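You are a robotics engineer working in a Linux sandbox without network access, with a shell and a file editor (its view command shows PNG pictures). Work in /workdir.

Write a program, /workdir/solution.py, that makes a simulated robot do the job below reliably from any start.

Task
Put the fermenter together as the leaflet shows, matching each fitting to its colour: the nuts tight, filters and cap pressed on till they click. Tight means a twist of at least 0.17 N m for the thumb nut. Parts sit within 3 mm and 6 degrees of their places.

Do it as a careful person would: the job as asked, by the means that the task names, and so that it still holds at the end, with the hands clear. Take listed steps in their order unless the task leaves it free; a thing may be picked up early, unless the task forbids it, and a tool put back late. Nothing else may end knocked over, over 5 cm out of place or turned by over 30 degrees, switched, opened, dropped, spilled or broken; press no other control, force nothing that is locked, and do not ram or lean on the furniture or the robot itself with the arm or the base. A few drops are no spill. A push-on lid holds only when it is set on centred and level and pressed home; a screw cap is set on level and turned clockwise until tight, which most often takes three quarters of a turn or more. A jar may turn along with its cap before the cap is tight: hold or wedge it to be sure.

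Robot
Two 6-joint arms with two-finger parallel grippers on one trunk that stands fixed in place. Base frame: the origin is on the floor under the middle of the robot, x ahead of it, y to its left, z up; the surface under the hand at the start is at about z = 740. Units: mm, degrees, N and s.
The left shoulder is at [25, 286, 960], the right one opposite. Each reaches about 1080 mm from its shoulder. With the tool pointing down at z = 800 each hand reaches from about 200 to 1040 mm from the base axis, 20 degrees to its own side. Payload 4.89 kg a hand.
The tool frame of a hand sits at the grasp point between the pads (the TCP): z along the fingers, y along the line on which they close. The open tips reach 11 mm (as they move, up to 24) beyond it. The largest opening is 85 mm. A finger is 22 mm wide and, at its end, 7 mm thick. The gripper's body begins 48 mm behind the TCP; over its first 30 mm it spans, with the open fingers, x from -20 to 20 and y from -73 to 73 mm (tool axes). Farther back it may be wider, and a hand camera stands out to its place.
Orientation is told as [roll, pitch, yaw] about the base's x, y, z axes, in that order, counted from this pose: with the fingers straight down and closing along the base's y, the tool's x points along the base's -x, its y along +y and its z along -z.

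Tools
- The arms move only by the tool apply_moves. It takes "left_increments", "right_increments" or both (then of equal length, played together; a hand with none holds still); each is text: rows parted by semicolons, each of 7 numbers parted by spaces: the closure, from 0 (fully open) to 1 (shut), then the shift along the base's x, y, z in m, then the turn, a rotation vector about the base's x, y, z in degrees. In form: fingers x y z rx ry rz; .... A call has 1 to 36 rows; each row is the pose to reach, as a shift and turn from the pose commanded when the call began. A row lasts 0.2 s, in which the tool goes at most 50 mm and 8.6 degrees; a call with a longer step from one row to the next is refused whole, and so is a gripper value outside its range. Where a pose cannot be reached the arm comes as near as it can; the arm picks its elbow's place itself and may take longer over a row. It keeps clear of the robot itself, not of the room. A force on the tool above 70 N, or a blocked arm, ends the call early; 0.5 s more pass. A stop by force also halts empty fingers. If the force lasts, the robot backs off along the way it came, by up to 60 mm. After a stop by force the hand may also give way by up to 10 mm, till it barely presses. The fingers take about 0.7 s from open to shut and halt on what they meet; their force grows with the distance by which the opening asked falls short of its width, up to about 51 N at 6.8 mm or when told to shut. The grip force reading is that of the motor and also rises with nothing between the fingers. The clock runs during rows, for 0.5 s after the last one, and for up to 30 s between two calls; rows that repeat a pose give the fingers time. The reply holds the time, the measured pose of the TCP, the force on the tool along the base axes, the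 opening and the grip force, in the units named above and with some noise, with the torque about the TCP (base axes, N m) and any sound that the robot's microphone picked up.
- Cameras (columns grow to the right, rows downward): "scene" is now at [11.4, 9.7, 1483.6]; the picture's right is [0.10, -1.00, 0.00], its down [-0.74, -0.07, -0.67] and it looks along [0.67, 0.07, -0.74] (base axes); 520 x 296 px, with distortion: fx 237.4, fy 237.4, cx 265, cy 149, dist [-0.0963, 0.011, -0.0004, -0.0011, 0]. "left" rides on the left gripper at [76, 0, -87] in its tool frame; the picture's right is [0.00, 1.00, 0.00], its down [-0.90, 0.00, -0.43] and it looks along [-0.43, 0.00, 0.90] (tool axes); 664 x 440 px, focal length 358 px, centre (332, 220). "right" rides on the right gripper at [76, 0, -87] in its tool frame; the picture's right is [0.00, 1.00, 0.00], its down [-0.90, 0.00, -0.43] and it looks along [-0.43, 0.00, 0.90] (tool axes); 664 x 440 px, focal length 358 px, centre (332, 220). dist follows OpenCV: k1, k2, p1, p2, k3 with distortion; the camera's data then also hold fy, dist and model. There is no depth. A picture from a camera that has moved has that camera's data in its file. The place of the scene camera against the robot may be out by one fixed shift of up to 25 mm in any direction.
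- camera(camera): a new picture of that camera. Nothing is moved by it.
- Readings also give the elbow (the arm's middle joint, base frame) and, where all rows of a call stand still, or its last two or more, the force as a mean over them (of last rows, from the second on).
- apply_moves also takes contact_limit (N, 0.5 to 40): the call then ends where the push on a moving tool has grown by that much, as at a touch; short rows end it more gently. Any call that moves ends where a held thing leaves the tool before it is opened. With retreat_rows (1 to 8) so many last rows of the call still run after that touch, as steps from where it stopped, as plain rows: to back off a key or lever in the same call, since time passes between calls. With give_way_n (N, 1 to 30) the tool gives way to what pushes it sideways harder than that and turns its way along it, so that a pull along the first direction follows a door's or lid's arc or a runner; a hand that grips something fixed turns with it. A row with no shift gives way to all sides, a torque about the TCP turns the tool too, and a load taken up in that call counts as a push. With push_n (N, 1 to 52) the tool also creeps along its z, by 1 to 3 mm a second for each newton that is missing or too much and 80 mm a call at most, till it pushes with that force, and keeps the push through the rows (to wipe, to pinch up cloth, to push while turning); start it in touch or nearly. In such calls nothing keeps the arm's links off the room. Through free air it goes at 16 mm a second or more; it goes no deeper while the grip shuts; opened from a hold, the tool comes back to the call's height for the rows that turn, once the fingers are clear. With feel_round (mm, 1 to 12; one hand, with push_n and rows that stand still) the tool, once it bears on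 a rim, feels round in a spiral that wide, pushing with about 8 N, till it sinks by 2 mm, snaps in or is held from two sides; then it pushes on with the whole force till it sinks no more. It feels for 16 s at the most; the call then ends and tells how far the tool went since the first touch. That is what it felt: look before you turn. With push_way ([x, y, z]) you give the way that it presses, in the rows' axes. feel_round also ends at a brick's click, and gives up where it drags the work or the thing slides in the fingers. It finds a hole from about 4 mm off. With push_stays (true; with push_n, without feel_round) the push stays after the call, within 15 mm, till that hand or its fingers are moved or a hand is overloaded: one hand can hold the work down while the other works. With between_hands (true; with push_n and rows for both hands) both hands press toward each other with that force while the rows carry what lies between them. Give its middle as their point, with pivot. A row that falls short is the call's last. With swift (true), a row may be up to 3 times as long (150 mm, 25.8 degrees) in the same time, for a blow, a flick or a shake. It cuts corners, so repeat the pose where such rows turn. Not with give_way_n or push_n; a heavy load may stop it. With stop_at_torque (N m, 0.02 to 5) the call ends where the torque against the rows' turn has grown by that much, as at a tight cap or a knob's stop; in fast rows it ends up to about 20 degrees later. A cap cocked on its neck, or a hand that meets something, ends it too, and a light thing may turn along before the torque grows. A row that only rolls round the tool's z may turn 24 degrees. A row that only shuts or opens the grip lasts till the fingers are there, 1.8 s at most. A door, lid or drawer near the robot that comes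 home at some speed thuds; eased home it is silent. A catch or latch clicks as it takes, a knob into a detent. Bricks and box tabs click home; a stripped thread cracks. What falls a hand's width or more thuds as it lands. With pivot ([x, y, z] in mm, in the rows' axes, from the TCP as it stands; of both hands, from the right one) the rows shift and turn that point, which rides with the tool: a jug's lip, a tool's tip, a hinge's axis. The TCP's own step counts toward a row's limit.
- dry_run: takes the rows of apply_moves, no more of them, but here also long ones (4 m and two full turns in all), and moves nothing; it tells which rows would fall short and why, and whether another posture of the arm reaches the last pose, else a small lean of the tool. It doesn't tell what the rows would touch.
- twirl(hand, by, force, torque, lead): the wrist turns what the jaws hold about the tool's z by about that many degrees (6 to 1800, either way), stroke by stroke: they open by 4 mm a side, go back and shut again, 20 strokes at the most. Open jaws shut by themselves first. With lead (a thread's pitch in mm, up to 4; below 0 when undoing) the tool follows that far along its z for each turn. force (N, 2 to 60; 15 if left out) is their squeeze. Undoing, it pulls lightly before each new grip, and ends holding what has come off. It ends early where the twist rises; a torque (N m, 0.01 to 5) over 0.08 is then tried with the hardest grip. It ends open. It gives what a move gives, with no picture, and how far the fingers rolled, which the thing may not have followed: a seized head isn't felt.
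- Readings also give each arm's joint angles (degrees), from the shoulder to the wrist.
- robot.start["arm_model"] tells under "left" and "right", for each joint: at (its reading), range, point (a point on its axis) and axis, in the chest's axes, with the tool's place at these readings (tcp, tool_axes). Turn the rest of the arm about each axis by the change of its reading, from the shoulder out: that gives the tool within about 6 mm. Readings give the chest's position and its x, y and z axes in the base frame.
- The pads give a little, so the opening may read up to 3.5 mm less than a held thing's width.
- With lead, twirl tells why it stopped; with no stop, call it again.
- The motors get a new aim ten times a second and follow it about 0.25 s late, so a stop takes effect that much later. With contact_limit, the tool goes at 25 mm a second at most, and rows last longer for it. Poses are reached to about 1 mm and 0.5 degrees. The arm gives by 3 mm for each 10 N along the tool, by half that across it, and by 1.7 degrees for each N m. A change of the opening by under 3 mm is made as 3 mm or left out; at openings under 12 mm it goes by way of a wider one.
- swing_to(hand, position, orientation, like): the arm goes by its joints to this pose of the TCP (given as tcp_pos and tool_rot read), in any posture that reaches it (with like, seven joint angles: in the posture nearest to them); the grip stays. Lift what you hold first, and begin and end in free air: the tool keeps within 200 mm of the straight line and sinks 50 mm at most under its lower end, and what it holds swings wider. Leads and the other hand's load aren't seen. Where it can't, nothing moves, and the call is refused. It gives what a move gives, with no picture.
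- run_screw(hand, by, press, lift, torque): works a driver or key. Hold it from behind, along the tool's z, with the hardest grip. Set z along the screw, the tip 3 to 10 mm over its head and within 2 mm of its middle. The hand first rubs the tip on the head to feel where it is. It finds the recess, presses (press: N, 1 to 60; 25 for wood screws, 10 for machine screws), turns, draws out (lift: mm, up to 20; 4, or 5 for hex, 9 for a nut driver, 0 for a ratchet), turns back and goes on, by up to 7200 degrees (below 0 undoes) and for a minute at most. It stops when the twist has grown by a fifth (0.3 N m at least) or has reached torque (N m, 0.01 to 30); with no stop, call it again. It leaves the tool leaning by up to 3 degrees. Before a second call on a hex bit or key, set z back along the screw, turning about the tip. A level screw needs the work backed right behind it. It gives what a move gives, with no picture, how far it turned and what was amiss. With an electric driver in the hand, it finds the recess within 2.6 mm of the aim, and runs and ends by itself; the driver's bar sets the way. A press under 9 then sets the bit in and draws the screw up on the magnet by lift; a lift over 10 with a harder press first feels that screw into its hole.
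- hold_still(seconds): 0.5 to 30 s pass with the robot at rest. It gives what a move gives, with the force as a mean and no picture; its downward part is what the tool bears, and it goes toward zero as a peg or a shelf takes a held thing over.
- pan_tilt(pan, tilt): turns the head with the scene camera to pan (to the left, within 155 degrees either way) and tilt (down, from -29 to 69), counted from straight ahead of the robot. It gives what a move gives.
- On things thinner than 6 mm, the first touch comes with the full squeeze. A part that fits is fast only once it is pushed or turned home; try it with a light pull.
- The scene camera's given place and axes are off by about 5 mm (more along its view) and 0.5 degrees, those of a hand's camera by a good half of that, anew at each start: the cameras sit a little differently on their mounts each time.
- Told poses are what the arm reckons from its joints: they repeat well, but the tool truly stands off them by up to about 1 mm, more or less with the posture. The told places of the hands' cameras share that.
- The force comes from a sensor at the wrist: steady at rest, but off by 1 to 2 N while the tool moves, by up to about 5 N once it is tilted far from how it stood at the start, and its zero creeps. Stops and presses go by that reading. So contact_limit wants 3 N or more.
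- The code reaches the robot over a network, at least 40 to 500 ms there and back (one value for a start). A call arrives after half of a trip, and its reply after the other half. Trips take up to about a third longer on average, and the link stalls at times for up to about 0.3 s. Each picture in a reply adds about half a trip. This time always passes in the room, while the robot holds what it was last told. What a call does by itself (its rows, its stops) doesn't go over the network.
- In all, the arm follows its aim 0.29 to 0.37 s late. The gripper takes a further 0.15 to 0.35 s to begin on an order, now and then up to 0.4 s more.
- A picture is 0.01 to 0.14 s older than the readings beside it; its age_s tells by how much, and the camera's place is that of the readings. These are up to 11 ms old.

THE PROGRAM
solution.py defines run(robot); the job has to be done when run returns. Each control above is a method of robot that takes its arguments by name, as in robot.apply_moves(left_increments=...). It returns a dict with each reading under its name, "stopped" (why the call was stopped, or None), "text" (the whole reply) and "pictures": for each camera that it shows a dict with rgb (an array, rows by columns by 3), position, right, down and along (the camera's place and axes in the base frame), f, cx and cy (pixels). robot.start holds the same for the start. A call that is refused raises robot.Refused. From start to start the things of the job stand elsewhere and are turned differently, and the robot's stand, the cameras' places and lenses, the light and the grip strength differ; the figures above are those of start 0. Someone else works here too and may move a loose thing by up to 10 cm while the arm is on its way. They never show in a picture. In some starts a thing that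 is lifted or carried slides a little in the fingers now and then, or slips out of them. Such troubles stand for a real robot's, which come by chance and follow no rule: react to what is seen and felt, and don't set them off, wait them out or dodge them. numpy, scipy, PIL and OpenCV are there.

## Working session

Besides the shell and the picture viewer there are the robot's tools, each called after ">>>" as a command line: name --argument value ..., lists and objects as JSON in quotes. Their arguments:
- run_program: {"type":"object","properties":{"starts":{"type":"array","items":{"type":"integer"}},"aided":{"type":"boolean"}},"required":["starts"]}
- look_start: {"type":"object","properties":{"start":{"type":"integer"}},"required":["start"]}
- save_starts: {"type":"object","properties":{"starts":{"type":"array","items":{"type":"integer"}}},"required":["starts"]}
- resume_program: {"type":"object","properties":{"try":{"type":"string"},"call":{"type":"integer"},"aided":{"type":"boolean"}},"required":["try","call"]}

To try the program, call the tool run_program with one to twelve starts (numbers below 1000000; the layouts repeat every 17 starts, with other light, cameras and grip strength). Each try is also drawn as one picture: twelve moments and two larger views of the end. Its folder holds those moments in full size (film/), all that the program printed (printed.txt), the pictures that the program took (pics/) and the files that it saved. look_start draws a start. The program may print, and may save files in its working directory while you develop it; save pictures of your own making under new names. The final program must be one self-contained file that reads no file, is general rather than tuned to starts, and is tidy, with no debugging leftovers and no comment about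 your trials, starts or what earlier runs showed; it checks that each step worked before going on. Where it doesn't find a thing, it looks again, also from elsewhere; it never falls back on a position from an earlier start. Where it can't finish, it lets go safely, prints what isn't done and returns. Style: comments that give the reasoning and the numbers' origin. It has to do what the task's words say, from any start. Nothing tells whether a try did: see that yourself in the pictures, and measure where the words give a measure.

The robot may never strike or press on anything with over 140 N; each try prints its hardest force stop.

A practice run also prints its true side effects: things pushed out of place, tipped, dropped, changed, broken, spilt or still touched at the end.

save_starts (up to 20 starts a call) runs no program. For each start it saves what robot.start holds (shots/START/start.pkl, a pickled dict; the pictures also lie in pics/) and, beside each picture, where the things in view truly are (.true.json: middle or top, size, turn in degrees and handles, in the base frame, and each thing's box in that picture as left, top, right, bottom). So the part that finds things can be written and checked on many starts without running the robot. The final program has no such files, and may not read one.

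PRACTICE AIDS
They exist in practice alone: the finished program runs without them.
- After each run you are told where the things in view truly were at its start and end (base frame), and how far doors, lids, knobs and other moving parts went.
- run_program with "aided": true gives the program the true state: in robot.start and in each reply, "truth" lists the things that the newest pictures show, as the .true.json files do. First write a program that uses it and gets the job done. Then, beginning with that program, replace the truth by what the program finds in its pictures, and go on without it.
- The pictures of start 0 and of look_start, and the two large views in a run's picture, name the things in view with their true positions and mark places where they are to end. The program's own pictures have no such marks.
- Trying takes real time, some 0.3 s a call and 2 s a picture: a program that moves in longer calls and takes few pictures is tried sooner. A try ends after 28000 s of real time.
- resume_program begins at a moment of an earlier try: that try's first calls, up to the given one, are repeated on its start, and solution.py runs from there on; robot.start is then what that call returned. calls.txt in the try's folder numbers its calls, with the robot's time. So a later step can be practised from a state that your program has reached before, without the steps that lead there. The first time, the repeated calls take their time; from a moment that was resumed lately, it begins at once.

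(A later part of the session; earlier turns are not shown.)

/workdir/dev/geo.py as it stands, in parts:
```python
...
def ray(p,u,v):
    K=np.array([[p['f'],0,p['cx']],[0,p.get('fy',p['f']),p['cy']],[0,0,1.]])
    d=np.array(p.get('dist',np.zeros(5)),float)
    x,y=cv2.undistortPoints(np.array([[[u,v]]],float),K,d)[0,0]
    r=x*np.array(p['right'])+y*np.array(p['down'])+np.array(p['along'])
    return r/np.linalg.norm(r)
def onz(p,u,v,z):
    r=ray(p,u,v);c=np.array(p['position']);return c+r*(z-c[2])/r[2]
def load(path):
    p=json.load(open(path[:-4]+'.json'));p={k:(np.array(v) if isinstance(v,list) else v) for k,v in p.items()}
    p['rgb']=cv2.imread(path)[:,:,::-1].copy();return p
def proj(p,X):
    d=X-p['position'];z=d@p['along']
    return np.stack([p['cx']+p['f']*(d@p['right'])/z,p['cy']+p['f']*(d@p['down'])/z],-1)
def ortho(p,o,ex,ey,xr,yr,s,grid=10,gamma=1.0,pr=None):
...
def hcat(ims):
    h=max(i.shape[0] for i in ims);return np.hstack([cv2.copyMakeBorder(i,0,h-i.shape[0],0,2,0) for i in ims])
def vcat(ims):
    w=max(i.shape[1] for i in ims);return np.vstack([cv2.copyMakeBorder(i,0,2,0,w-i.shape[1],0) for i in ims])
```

View /workdir/v/a.png

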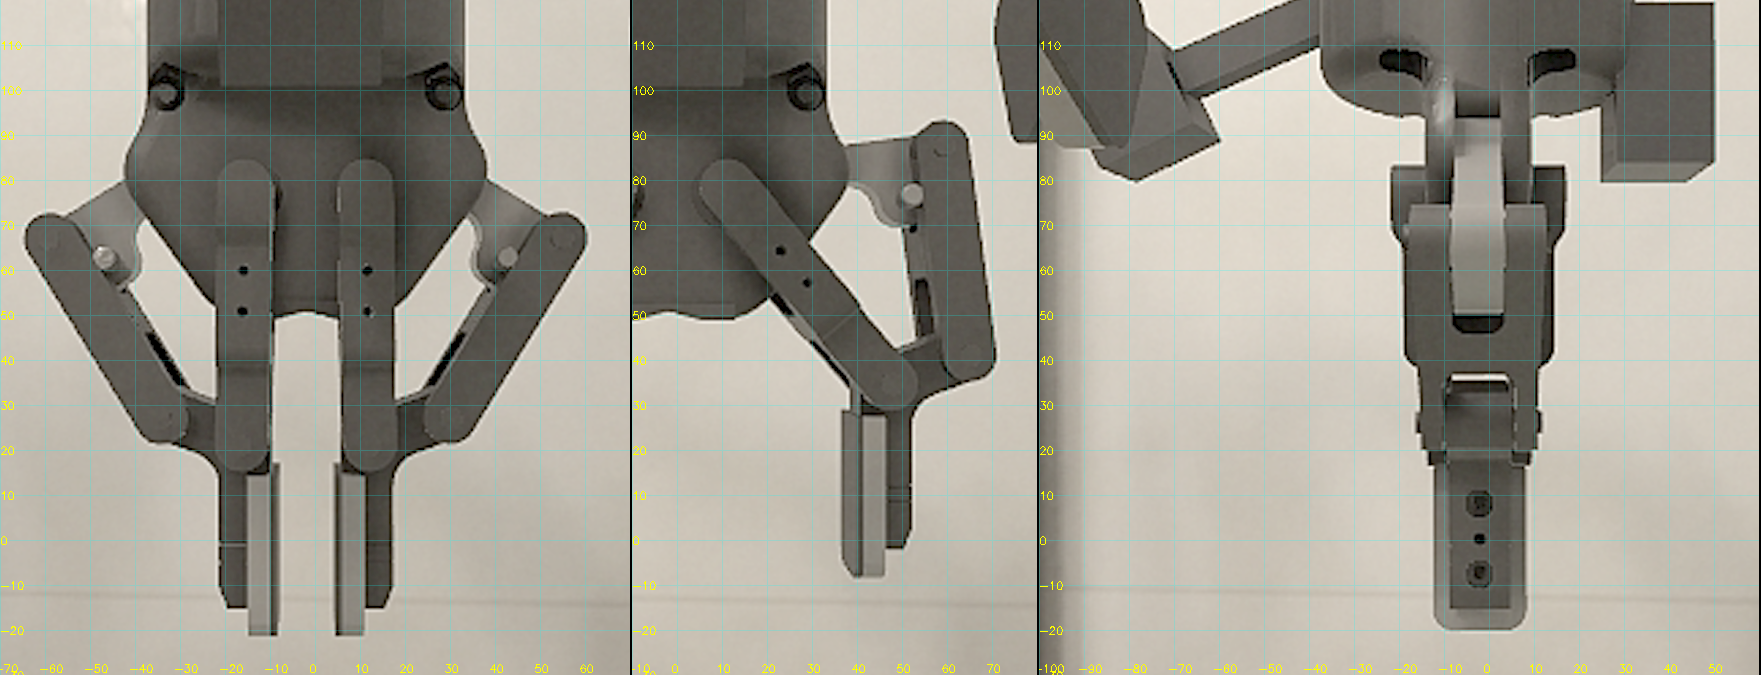

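```bash
cd /workdir
cd dev; cat > boot.py <<'E'
from geo import *
from scipy.optimize import least_squares
from scipy.spatial.transform import Rotation as Rot
P='../runs/004_start0/pics/'
L={'A':{50:(360,68),55:(1017,164),60:(1824,252),35:(313,1278)},'B':{50:(469,283),55:(1162,281),60:(1562,361),66:(71,727),71:(688,703)},'C':{50:(269,343),55:(906,345),60:(1546,200)},'D':{50:(193,192),55:(861,219),60:(1678,168)},
'boss':{50:(341,212),55:(1005,183),60:(1664,190)},'hub':{35:(331,1096),40:(994,1102),45:(1661,1101)},
'tFL':{5:(240,333),10:(899,161),15:(1742,165)},'tFR':{5:(411,344),10:(1076,167),15:(1774,112)},'tBL':{5:(219,121),10:(915,96),15:(1539,143),24:(944,868)},'tBR':{10:(1086,99),15:(1643,87)},
'holder':{5:(500,329),10:(1226,366),15:(1791,197)},'nut':{15:(1911,229),}}
R={'n3':{82:(72,1017),87:(1066,941),92:(1689,1017),107:(1184,192),121:(1018,785)},'n2':{87:(850,1313),102:(328,190),107:(1146,340),111:(1871,378)},'n1':{107:(757,374),111:(1651,403)},
'holder':{102:(122,122),107:(865,208),111:(1652,221),116:(322,628),121:(774,792)},'motor':{107:(992,121),111:(1837,312)},
'or':{121:(983,644),125:(1620,570),130:(487,1060),134:(939,1063),139:(1385,1063)},'ye':{121:(1055,642),125:(1693,565),130:(595,1051),134:(1045,1054),139:(1495,1054)},'cap':{77:(1664,654),82:(335,1073)}}
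def fix(p,c):
    A=np.stack([p['right'],p['down'],p['along']],1);q=dict(p)
    q['position']=p['position']+A@c[:3];A=A@Rot.from_rotvec(np.radians(c[3:6])).as_matrix()
    q['right'],q['down'],q['along']=A.T
    if len(c)>6:q['f']=p['f']*(1+c[6]/100)
    return q
CAL={}
for side,D in (('left',L),('right',R)):
    D={k:v for k,v in D.items() if len(v)>1}
    pics={i:load(P+'%03d_%s.png'%(i,side)) for v in D.values() for i in v}
    obs=[(j,i,np.array([663.5-x%664,439.5-y%440])) for j,v in enumerate(D.values()) for i,(x,y) in v.items()]
    X0=np.array([np.mean([onz(pics[i],*uv,800) for jj,i,uv in obs if jj==j],0) for j in range(len(D))])
    for n in (7,6):
        def res(x):
            X=x[n:].reshape(-1,3);q={i:fix(p,x[:n]) for i,p in pics.items()}
            return np.concatenate([proj(q[i],X[j])-uv for j,i,uv in obs])
        s=least_squares(res,np.r_[np.zeros(n),X0.ravel()],loss='soft_l1')
        if __name__=='__main__': print(side,s.x[:n].round(2),np.std(s.fun).round(2))
    CAL[side]=s.x[:6]
    if __name__=='__main__':
        for k,X in zip(D,s.x[6:].reshape(-1,3)): print('  ',k,X.round(1))
def pic(i,side): return fix(load(P+'%03d_%s.png'%(i,side)),CAL[side])
E
python3 boot.py
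```

```text
left [ 0.24 -0.26  6.37  0.08 -0.04  0.01 -0.71] 0.36
left [ 0.21 -0.24  5.36  0.09 -0.03  0.01] 0.38
   A [700.8 477.6 746.4]
   B [595.8 424.4 746.4]
   C [566.3 521.9 746.3]
   D [639.9 559.1 746.5]
   boss [629.7 487.6 772.7]
   hub [822.2 465.3 786.8]
   tFL [667.5 126.8 881.9]
   tFR [661.7  44.6 881.3]
   tBL [769.6 137.5 882.1]
   tBR [760.9  19.4 881.8]
   holder [633.8 -51.1 768.7]
right [-0.69 -2.31 -2.17 -0.29 -0.13  0.08 -0.2 ] 0.63
right [-0.58 -2.39 -2.53 -0.29 -0.13  0.09] 0.63
   n3 [ 687.8 -266.9  757.7]
   n2 [ 539.  -180.5  757.5]
   n1 [525.1 -49.1 757.2]
   holder [633.3 -50.5 769.2]
   motor [ 596.1 -125.7  825.3]
   or [ 793.7 -207.9  893. ]
   ye [ 806.2 -250.1  896.2]
   cap [ 608.1 -424.3  757.6]
```

```bash
cd /workdir/dev; cat > meas.py <<'E'
from boot import *
def side(i,s,c,r,zr,sc,g=5):
    p=pic(i,s);d=np.array([*c,0])-p['position'];d[2]=0;d/=np.linalg.norm(d)
    return ortho(p,[*c,740],[d[1],-d[0],0],[0,0,1],(-r,r),zr,sc,grid=g,gamma=.8)
def top(i,s,c,z,xr,yr,sc,yaw=0,g=5):
    a=np.radians(yaw)
    return ortho(pic(i,s),[*c,740+z],[np.cos(a),np.sin(a),0],[-np.sin(a),np.cos(a),0],xr,yr,sc,grid=g,gamma=.8)
if __name__=='__main__':
  r1=hcat([top(20,'left',(867,43),17.6,(-60,60),(-25,25),7,72),top(87,'right',(627,-238),11,(-25,25),(-15,15),11,-78),side(102,'right',(539,-180.5),18,(-6,25),11)])
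  r2=hcat([side(82,'right',(608.1,-424.3),14,(-6,25),11),side(130,'right',(772.5,-123.5),16,(80,180),5.5),side(130,'right',(783.3,-165.6),16,(80,180),5.5),side(134,'right',(794,-207.9),16,(80,180),5.5),side(134,'right',(806.2,-250.1),16,(80,180),5.5),side(139,'right',(817.5,-293),16,(80,180),5.5),side(139,'right',(828.5,-335),16,(80,180),5.5),side(107,'right',(596.1,-125.7),24,(-8,92),5.5)])
  r3=hcat([side(40,'left',(822.2,465.3),55,(-10,100),4.5),side(30,'left',(822,243),62,(-10,110),4.2),top(35,'left',(822.2,465.3),85,(-55,55),(-55,55),4.5)])
  cv2.imwrite('../v/a.png',vcat([r1,r2,r3]))
  r1=hcat([top(5,'left',(724,82),14,(-95,95),(-90,90),4,-94,10),top(50,'left',(629.7,487.6),6,(-78,78),(-75,70),5,-153,10)])
  r2=hcat([side(10,'left',(724,82),90,(-5,150),3.5,10),top(66,'left',(627,306),10,(-65,65),(-65,65),4,0,5),side(55,'left',(629.7,487.6),45,(-10,45),6)])
  cv2.imwrite('../v/b.png',vcat([r1,r2]))
E
python3 meas.py
```

```text
(no output)
```

View /workdir/v/a.png

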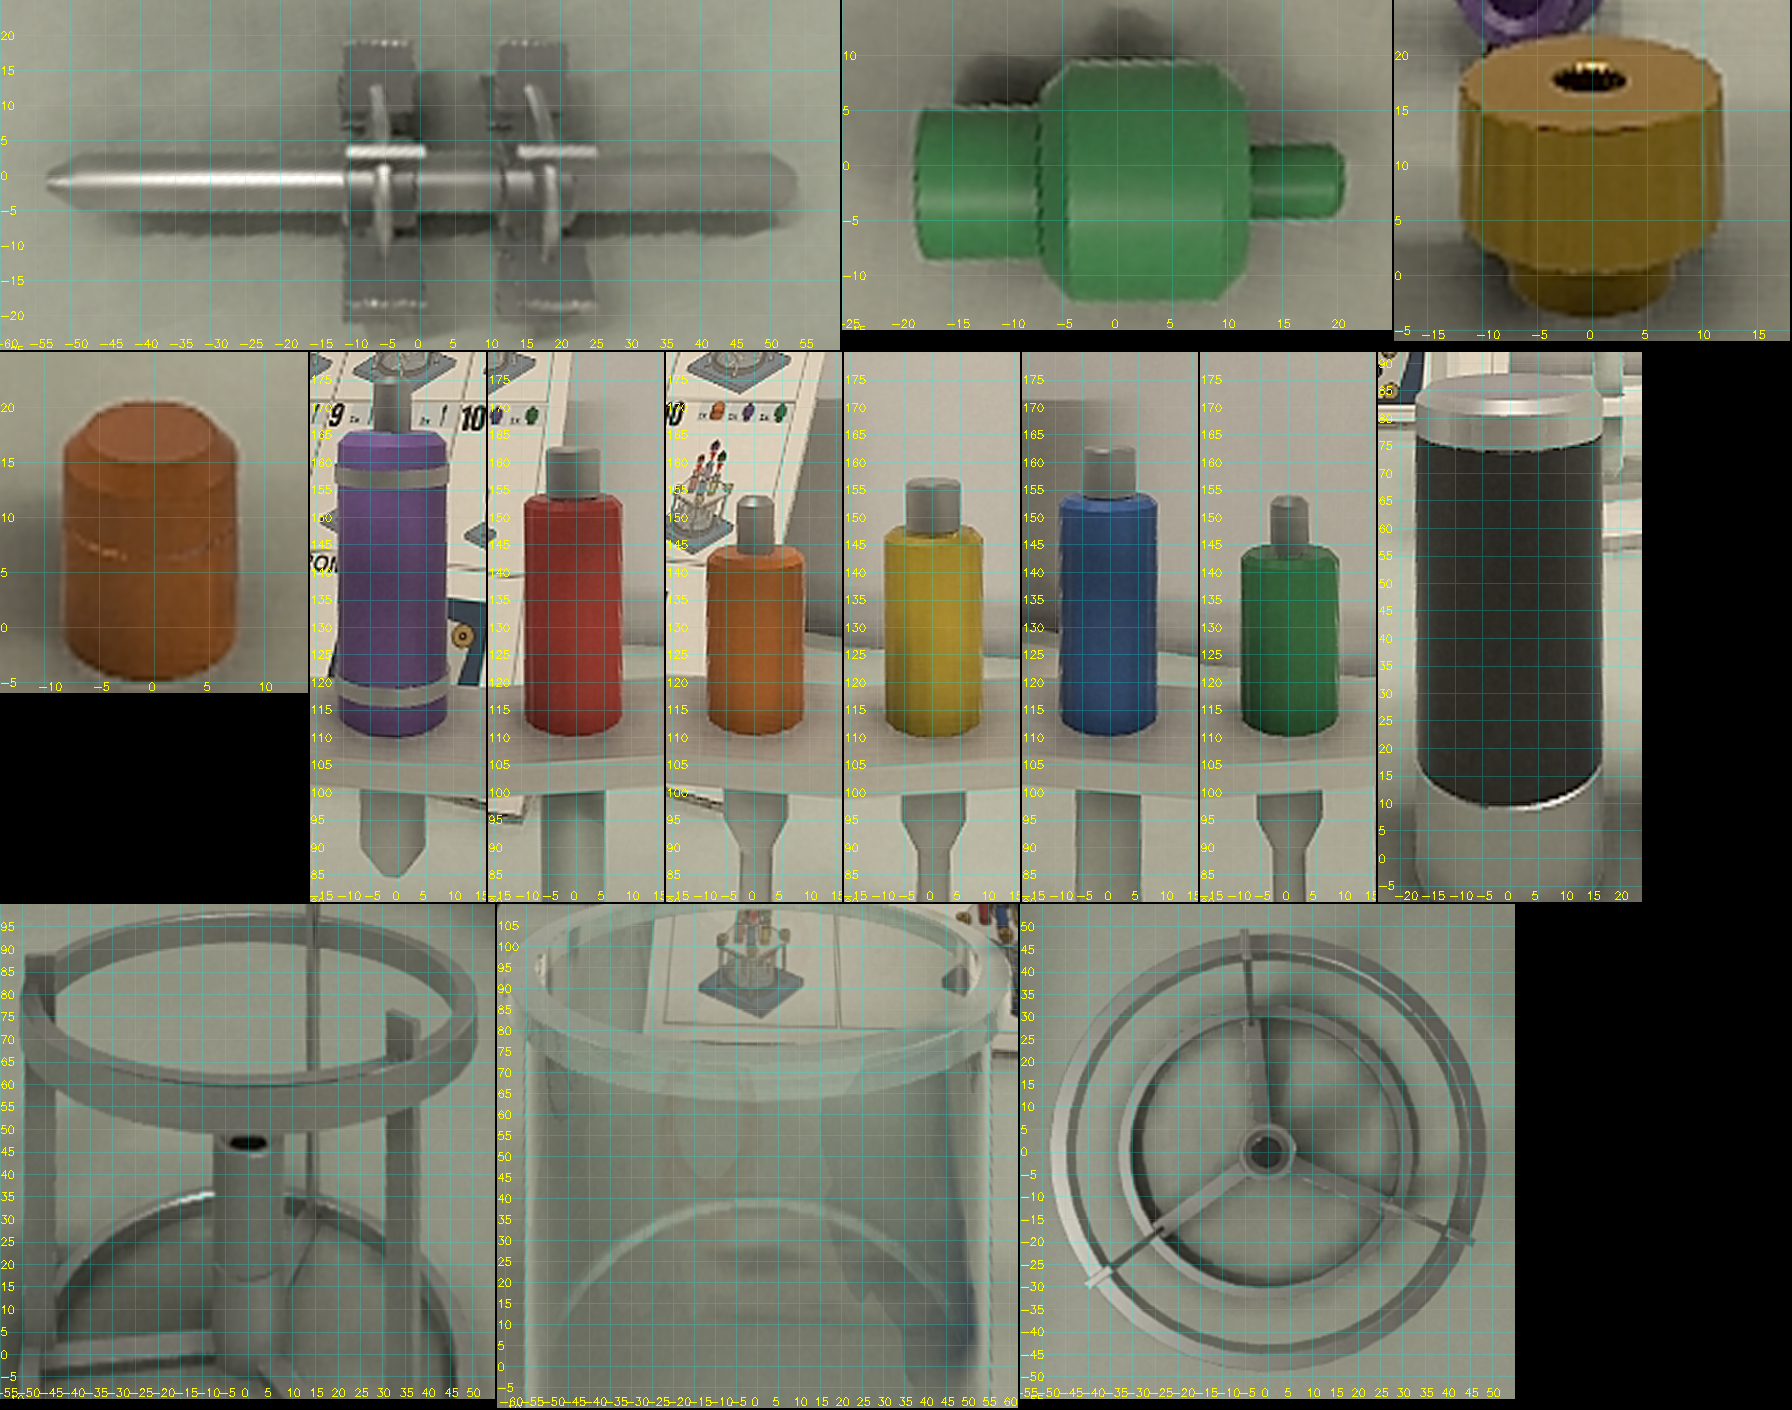

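View /workdir/v/b.png

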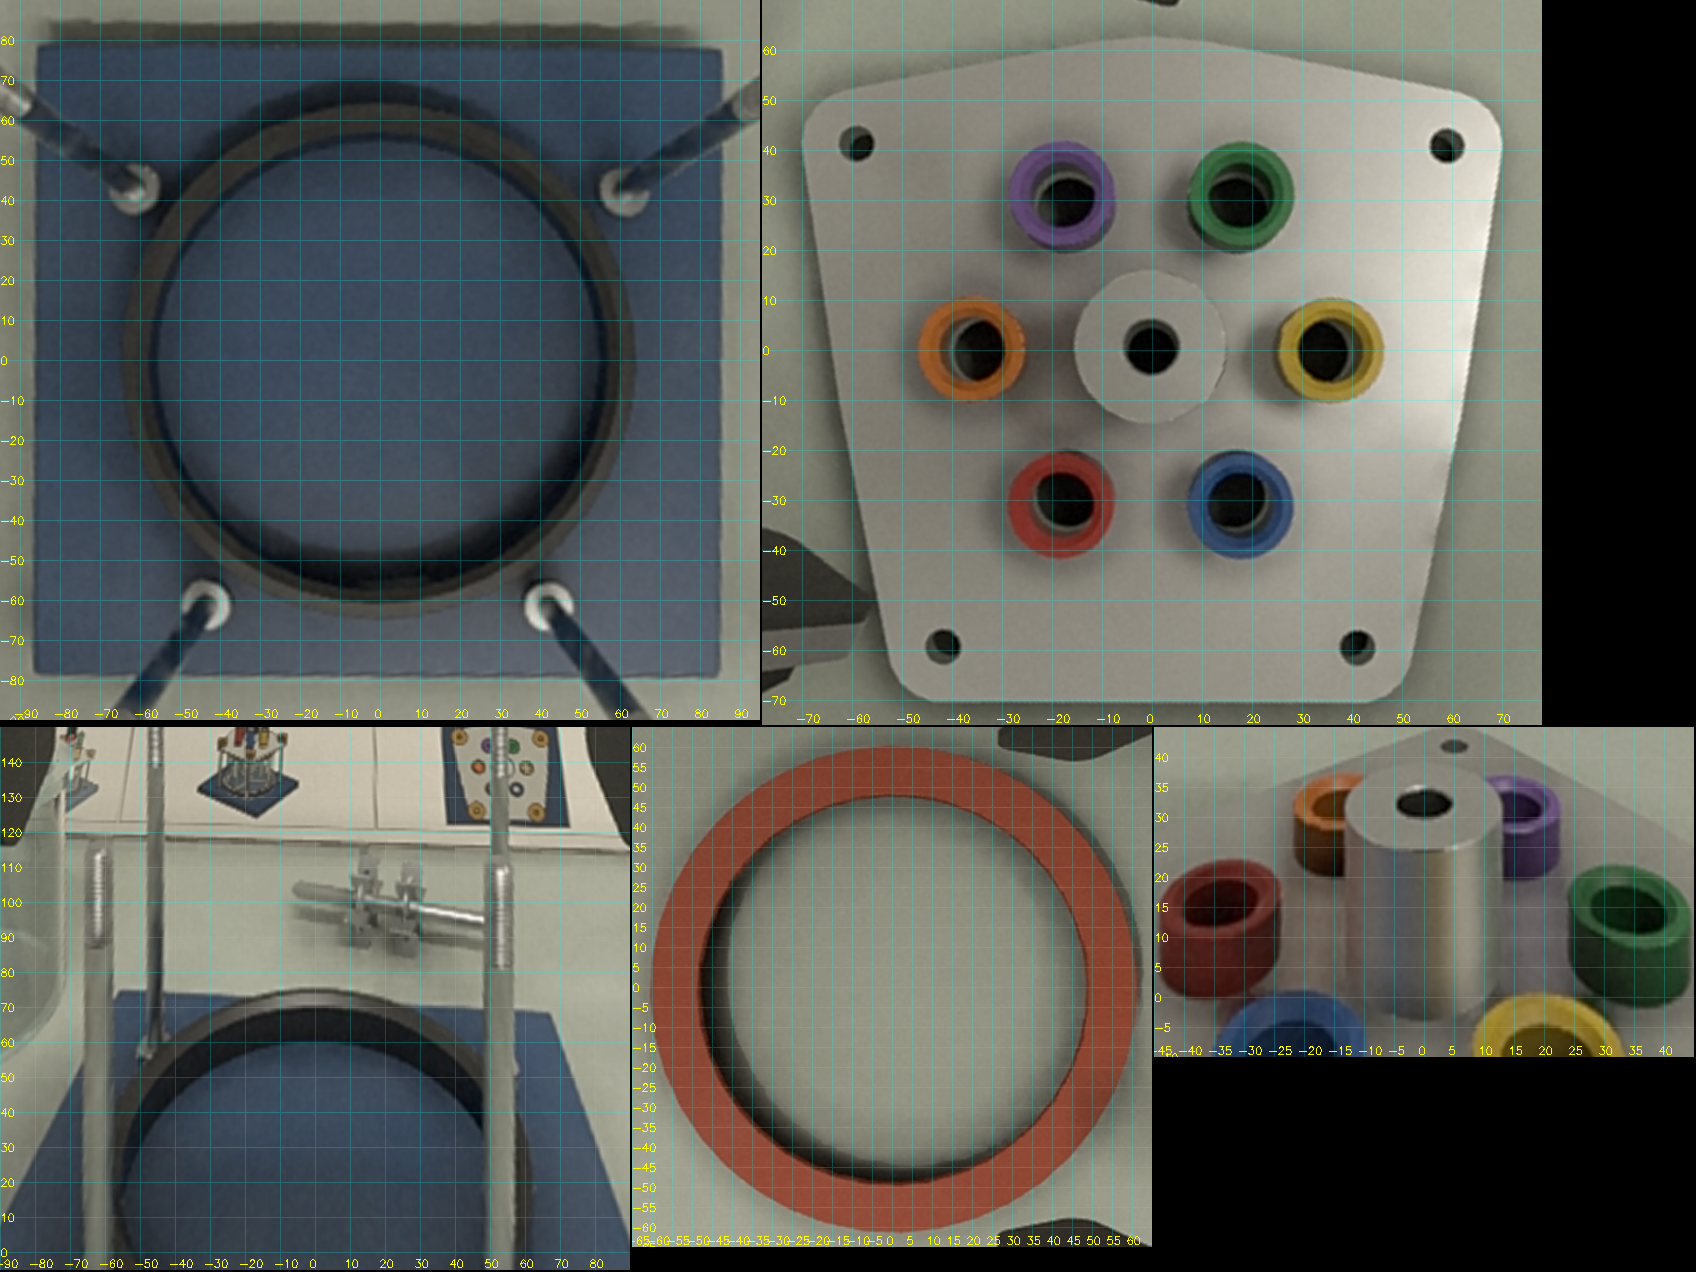

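```bash
cd /workdir
cd dev; python3 -c "
from meas import *
import boot
def P3(i): return fix(load('../runs/003_start0/pics/%03d_left.png'%i),CAL['left'])
def tri(obs):
    A=np.zeros((3,3));b=np.zeros(3)
    for p,(x,y) in obs:
        r=ray(p,663.5-x%664,439.5-y%440);M=np.eye(3)-np.outer(r,r);A+=M;b+=M@p['position']
    return np.linalg.solve(A,b)
TL=tri([(P3(10),(238,145)),(P3(8),(706,145))]);BL=tri([(P3(25),(267,1201)),(P3(22),(720,1201)),(P3(3),(302/2.5,955/2.5))]);BR=tri([(P3(20),(1851,1186)),(P3(3),(1441/2.5,932/2.5)),(pic(20,'left'),(600,540))])
print(TL,BL,BR,np.linalg.norm(TL-BL),np.linalg.norm(BR-BL))
ex=BR-BL;ex[2]=0;ex/=np.linalg.norm(ex);ey=TL-BL;ey-=ex*(ex@ey);ey/=np.linalg.norm(ey);print(ex,ey)
a=ortho(P3(3),(BL+BR)/2,ex,ey,(-240,240),(-20,330),2.2,grid=20)
b=side(125,'right',(800.5,-229.5),150,(-20,180),2.8,10);c=top(121,'right',(800.5,-229.5),114,(-150,150),(-40,40),2.8,-75,10)
cv2.imwrite('../v/a.png',hcat([a,vcat([b,c])]))
"
```

```text
[1125.12814855  285.11403689 1005.82661953] [976.74950573 294.68326422 744.34753252] [ 950.92751093 -125.84934357  744.46122464] 300.7974479557739 421.3246522052093
[-0.06128765 -0.99812015  0.        ] [ 0.49337803 -0.03029493  0.86928726]
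```

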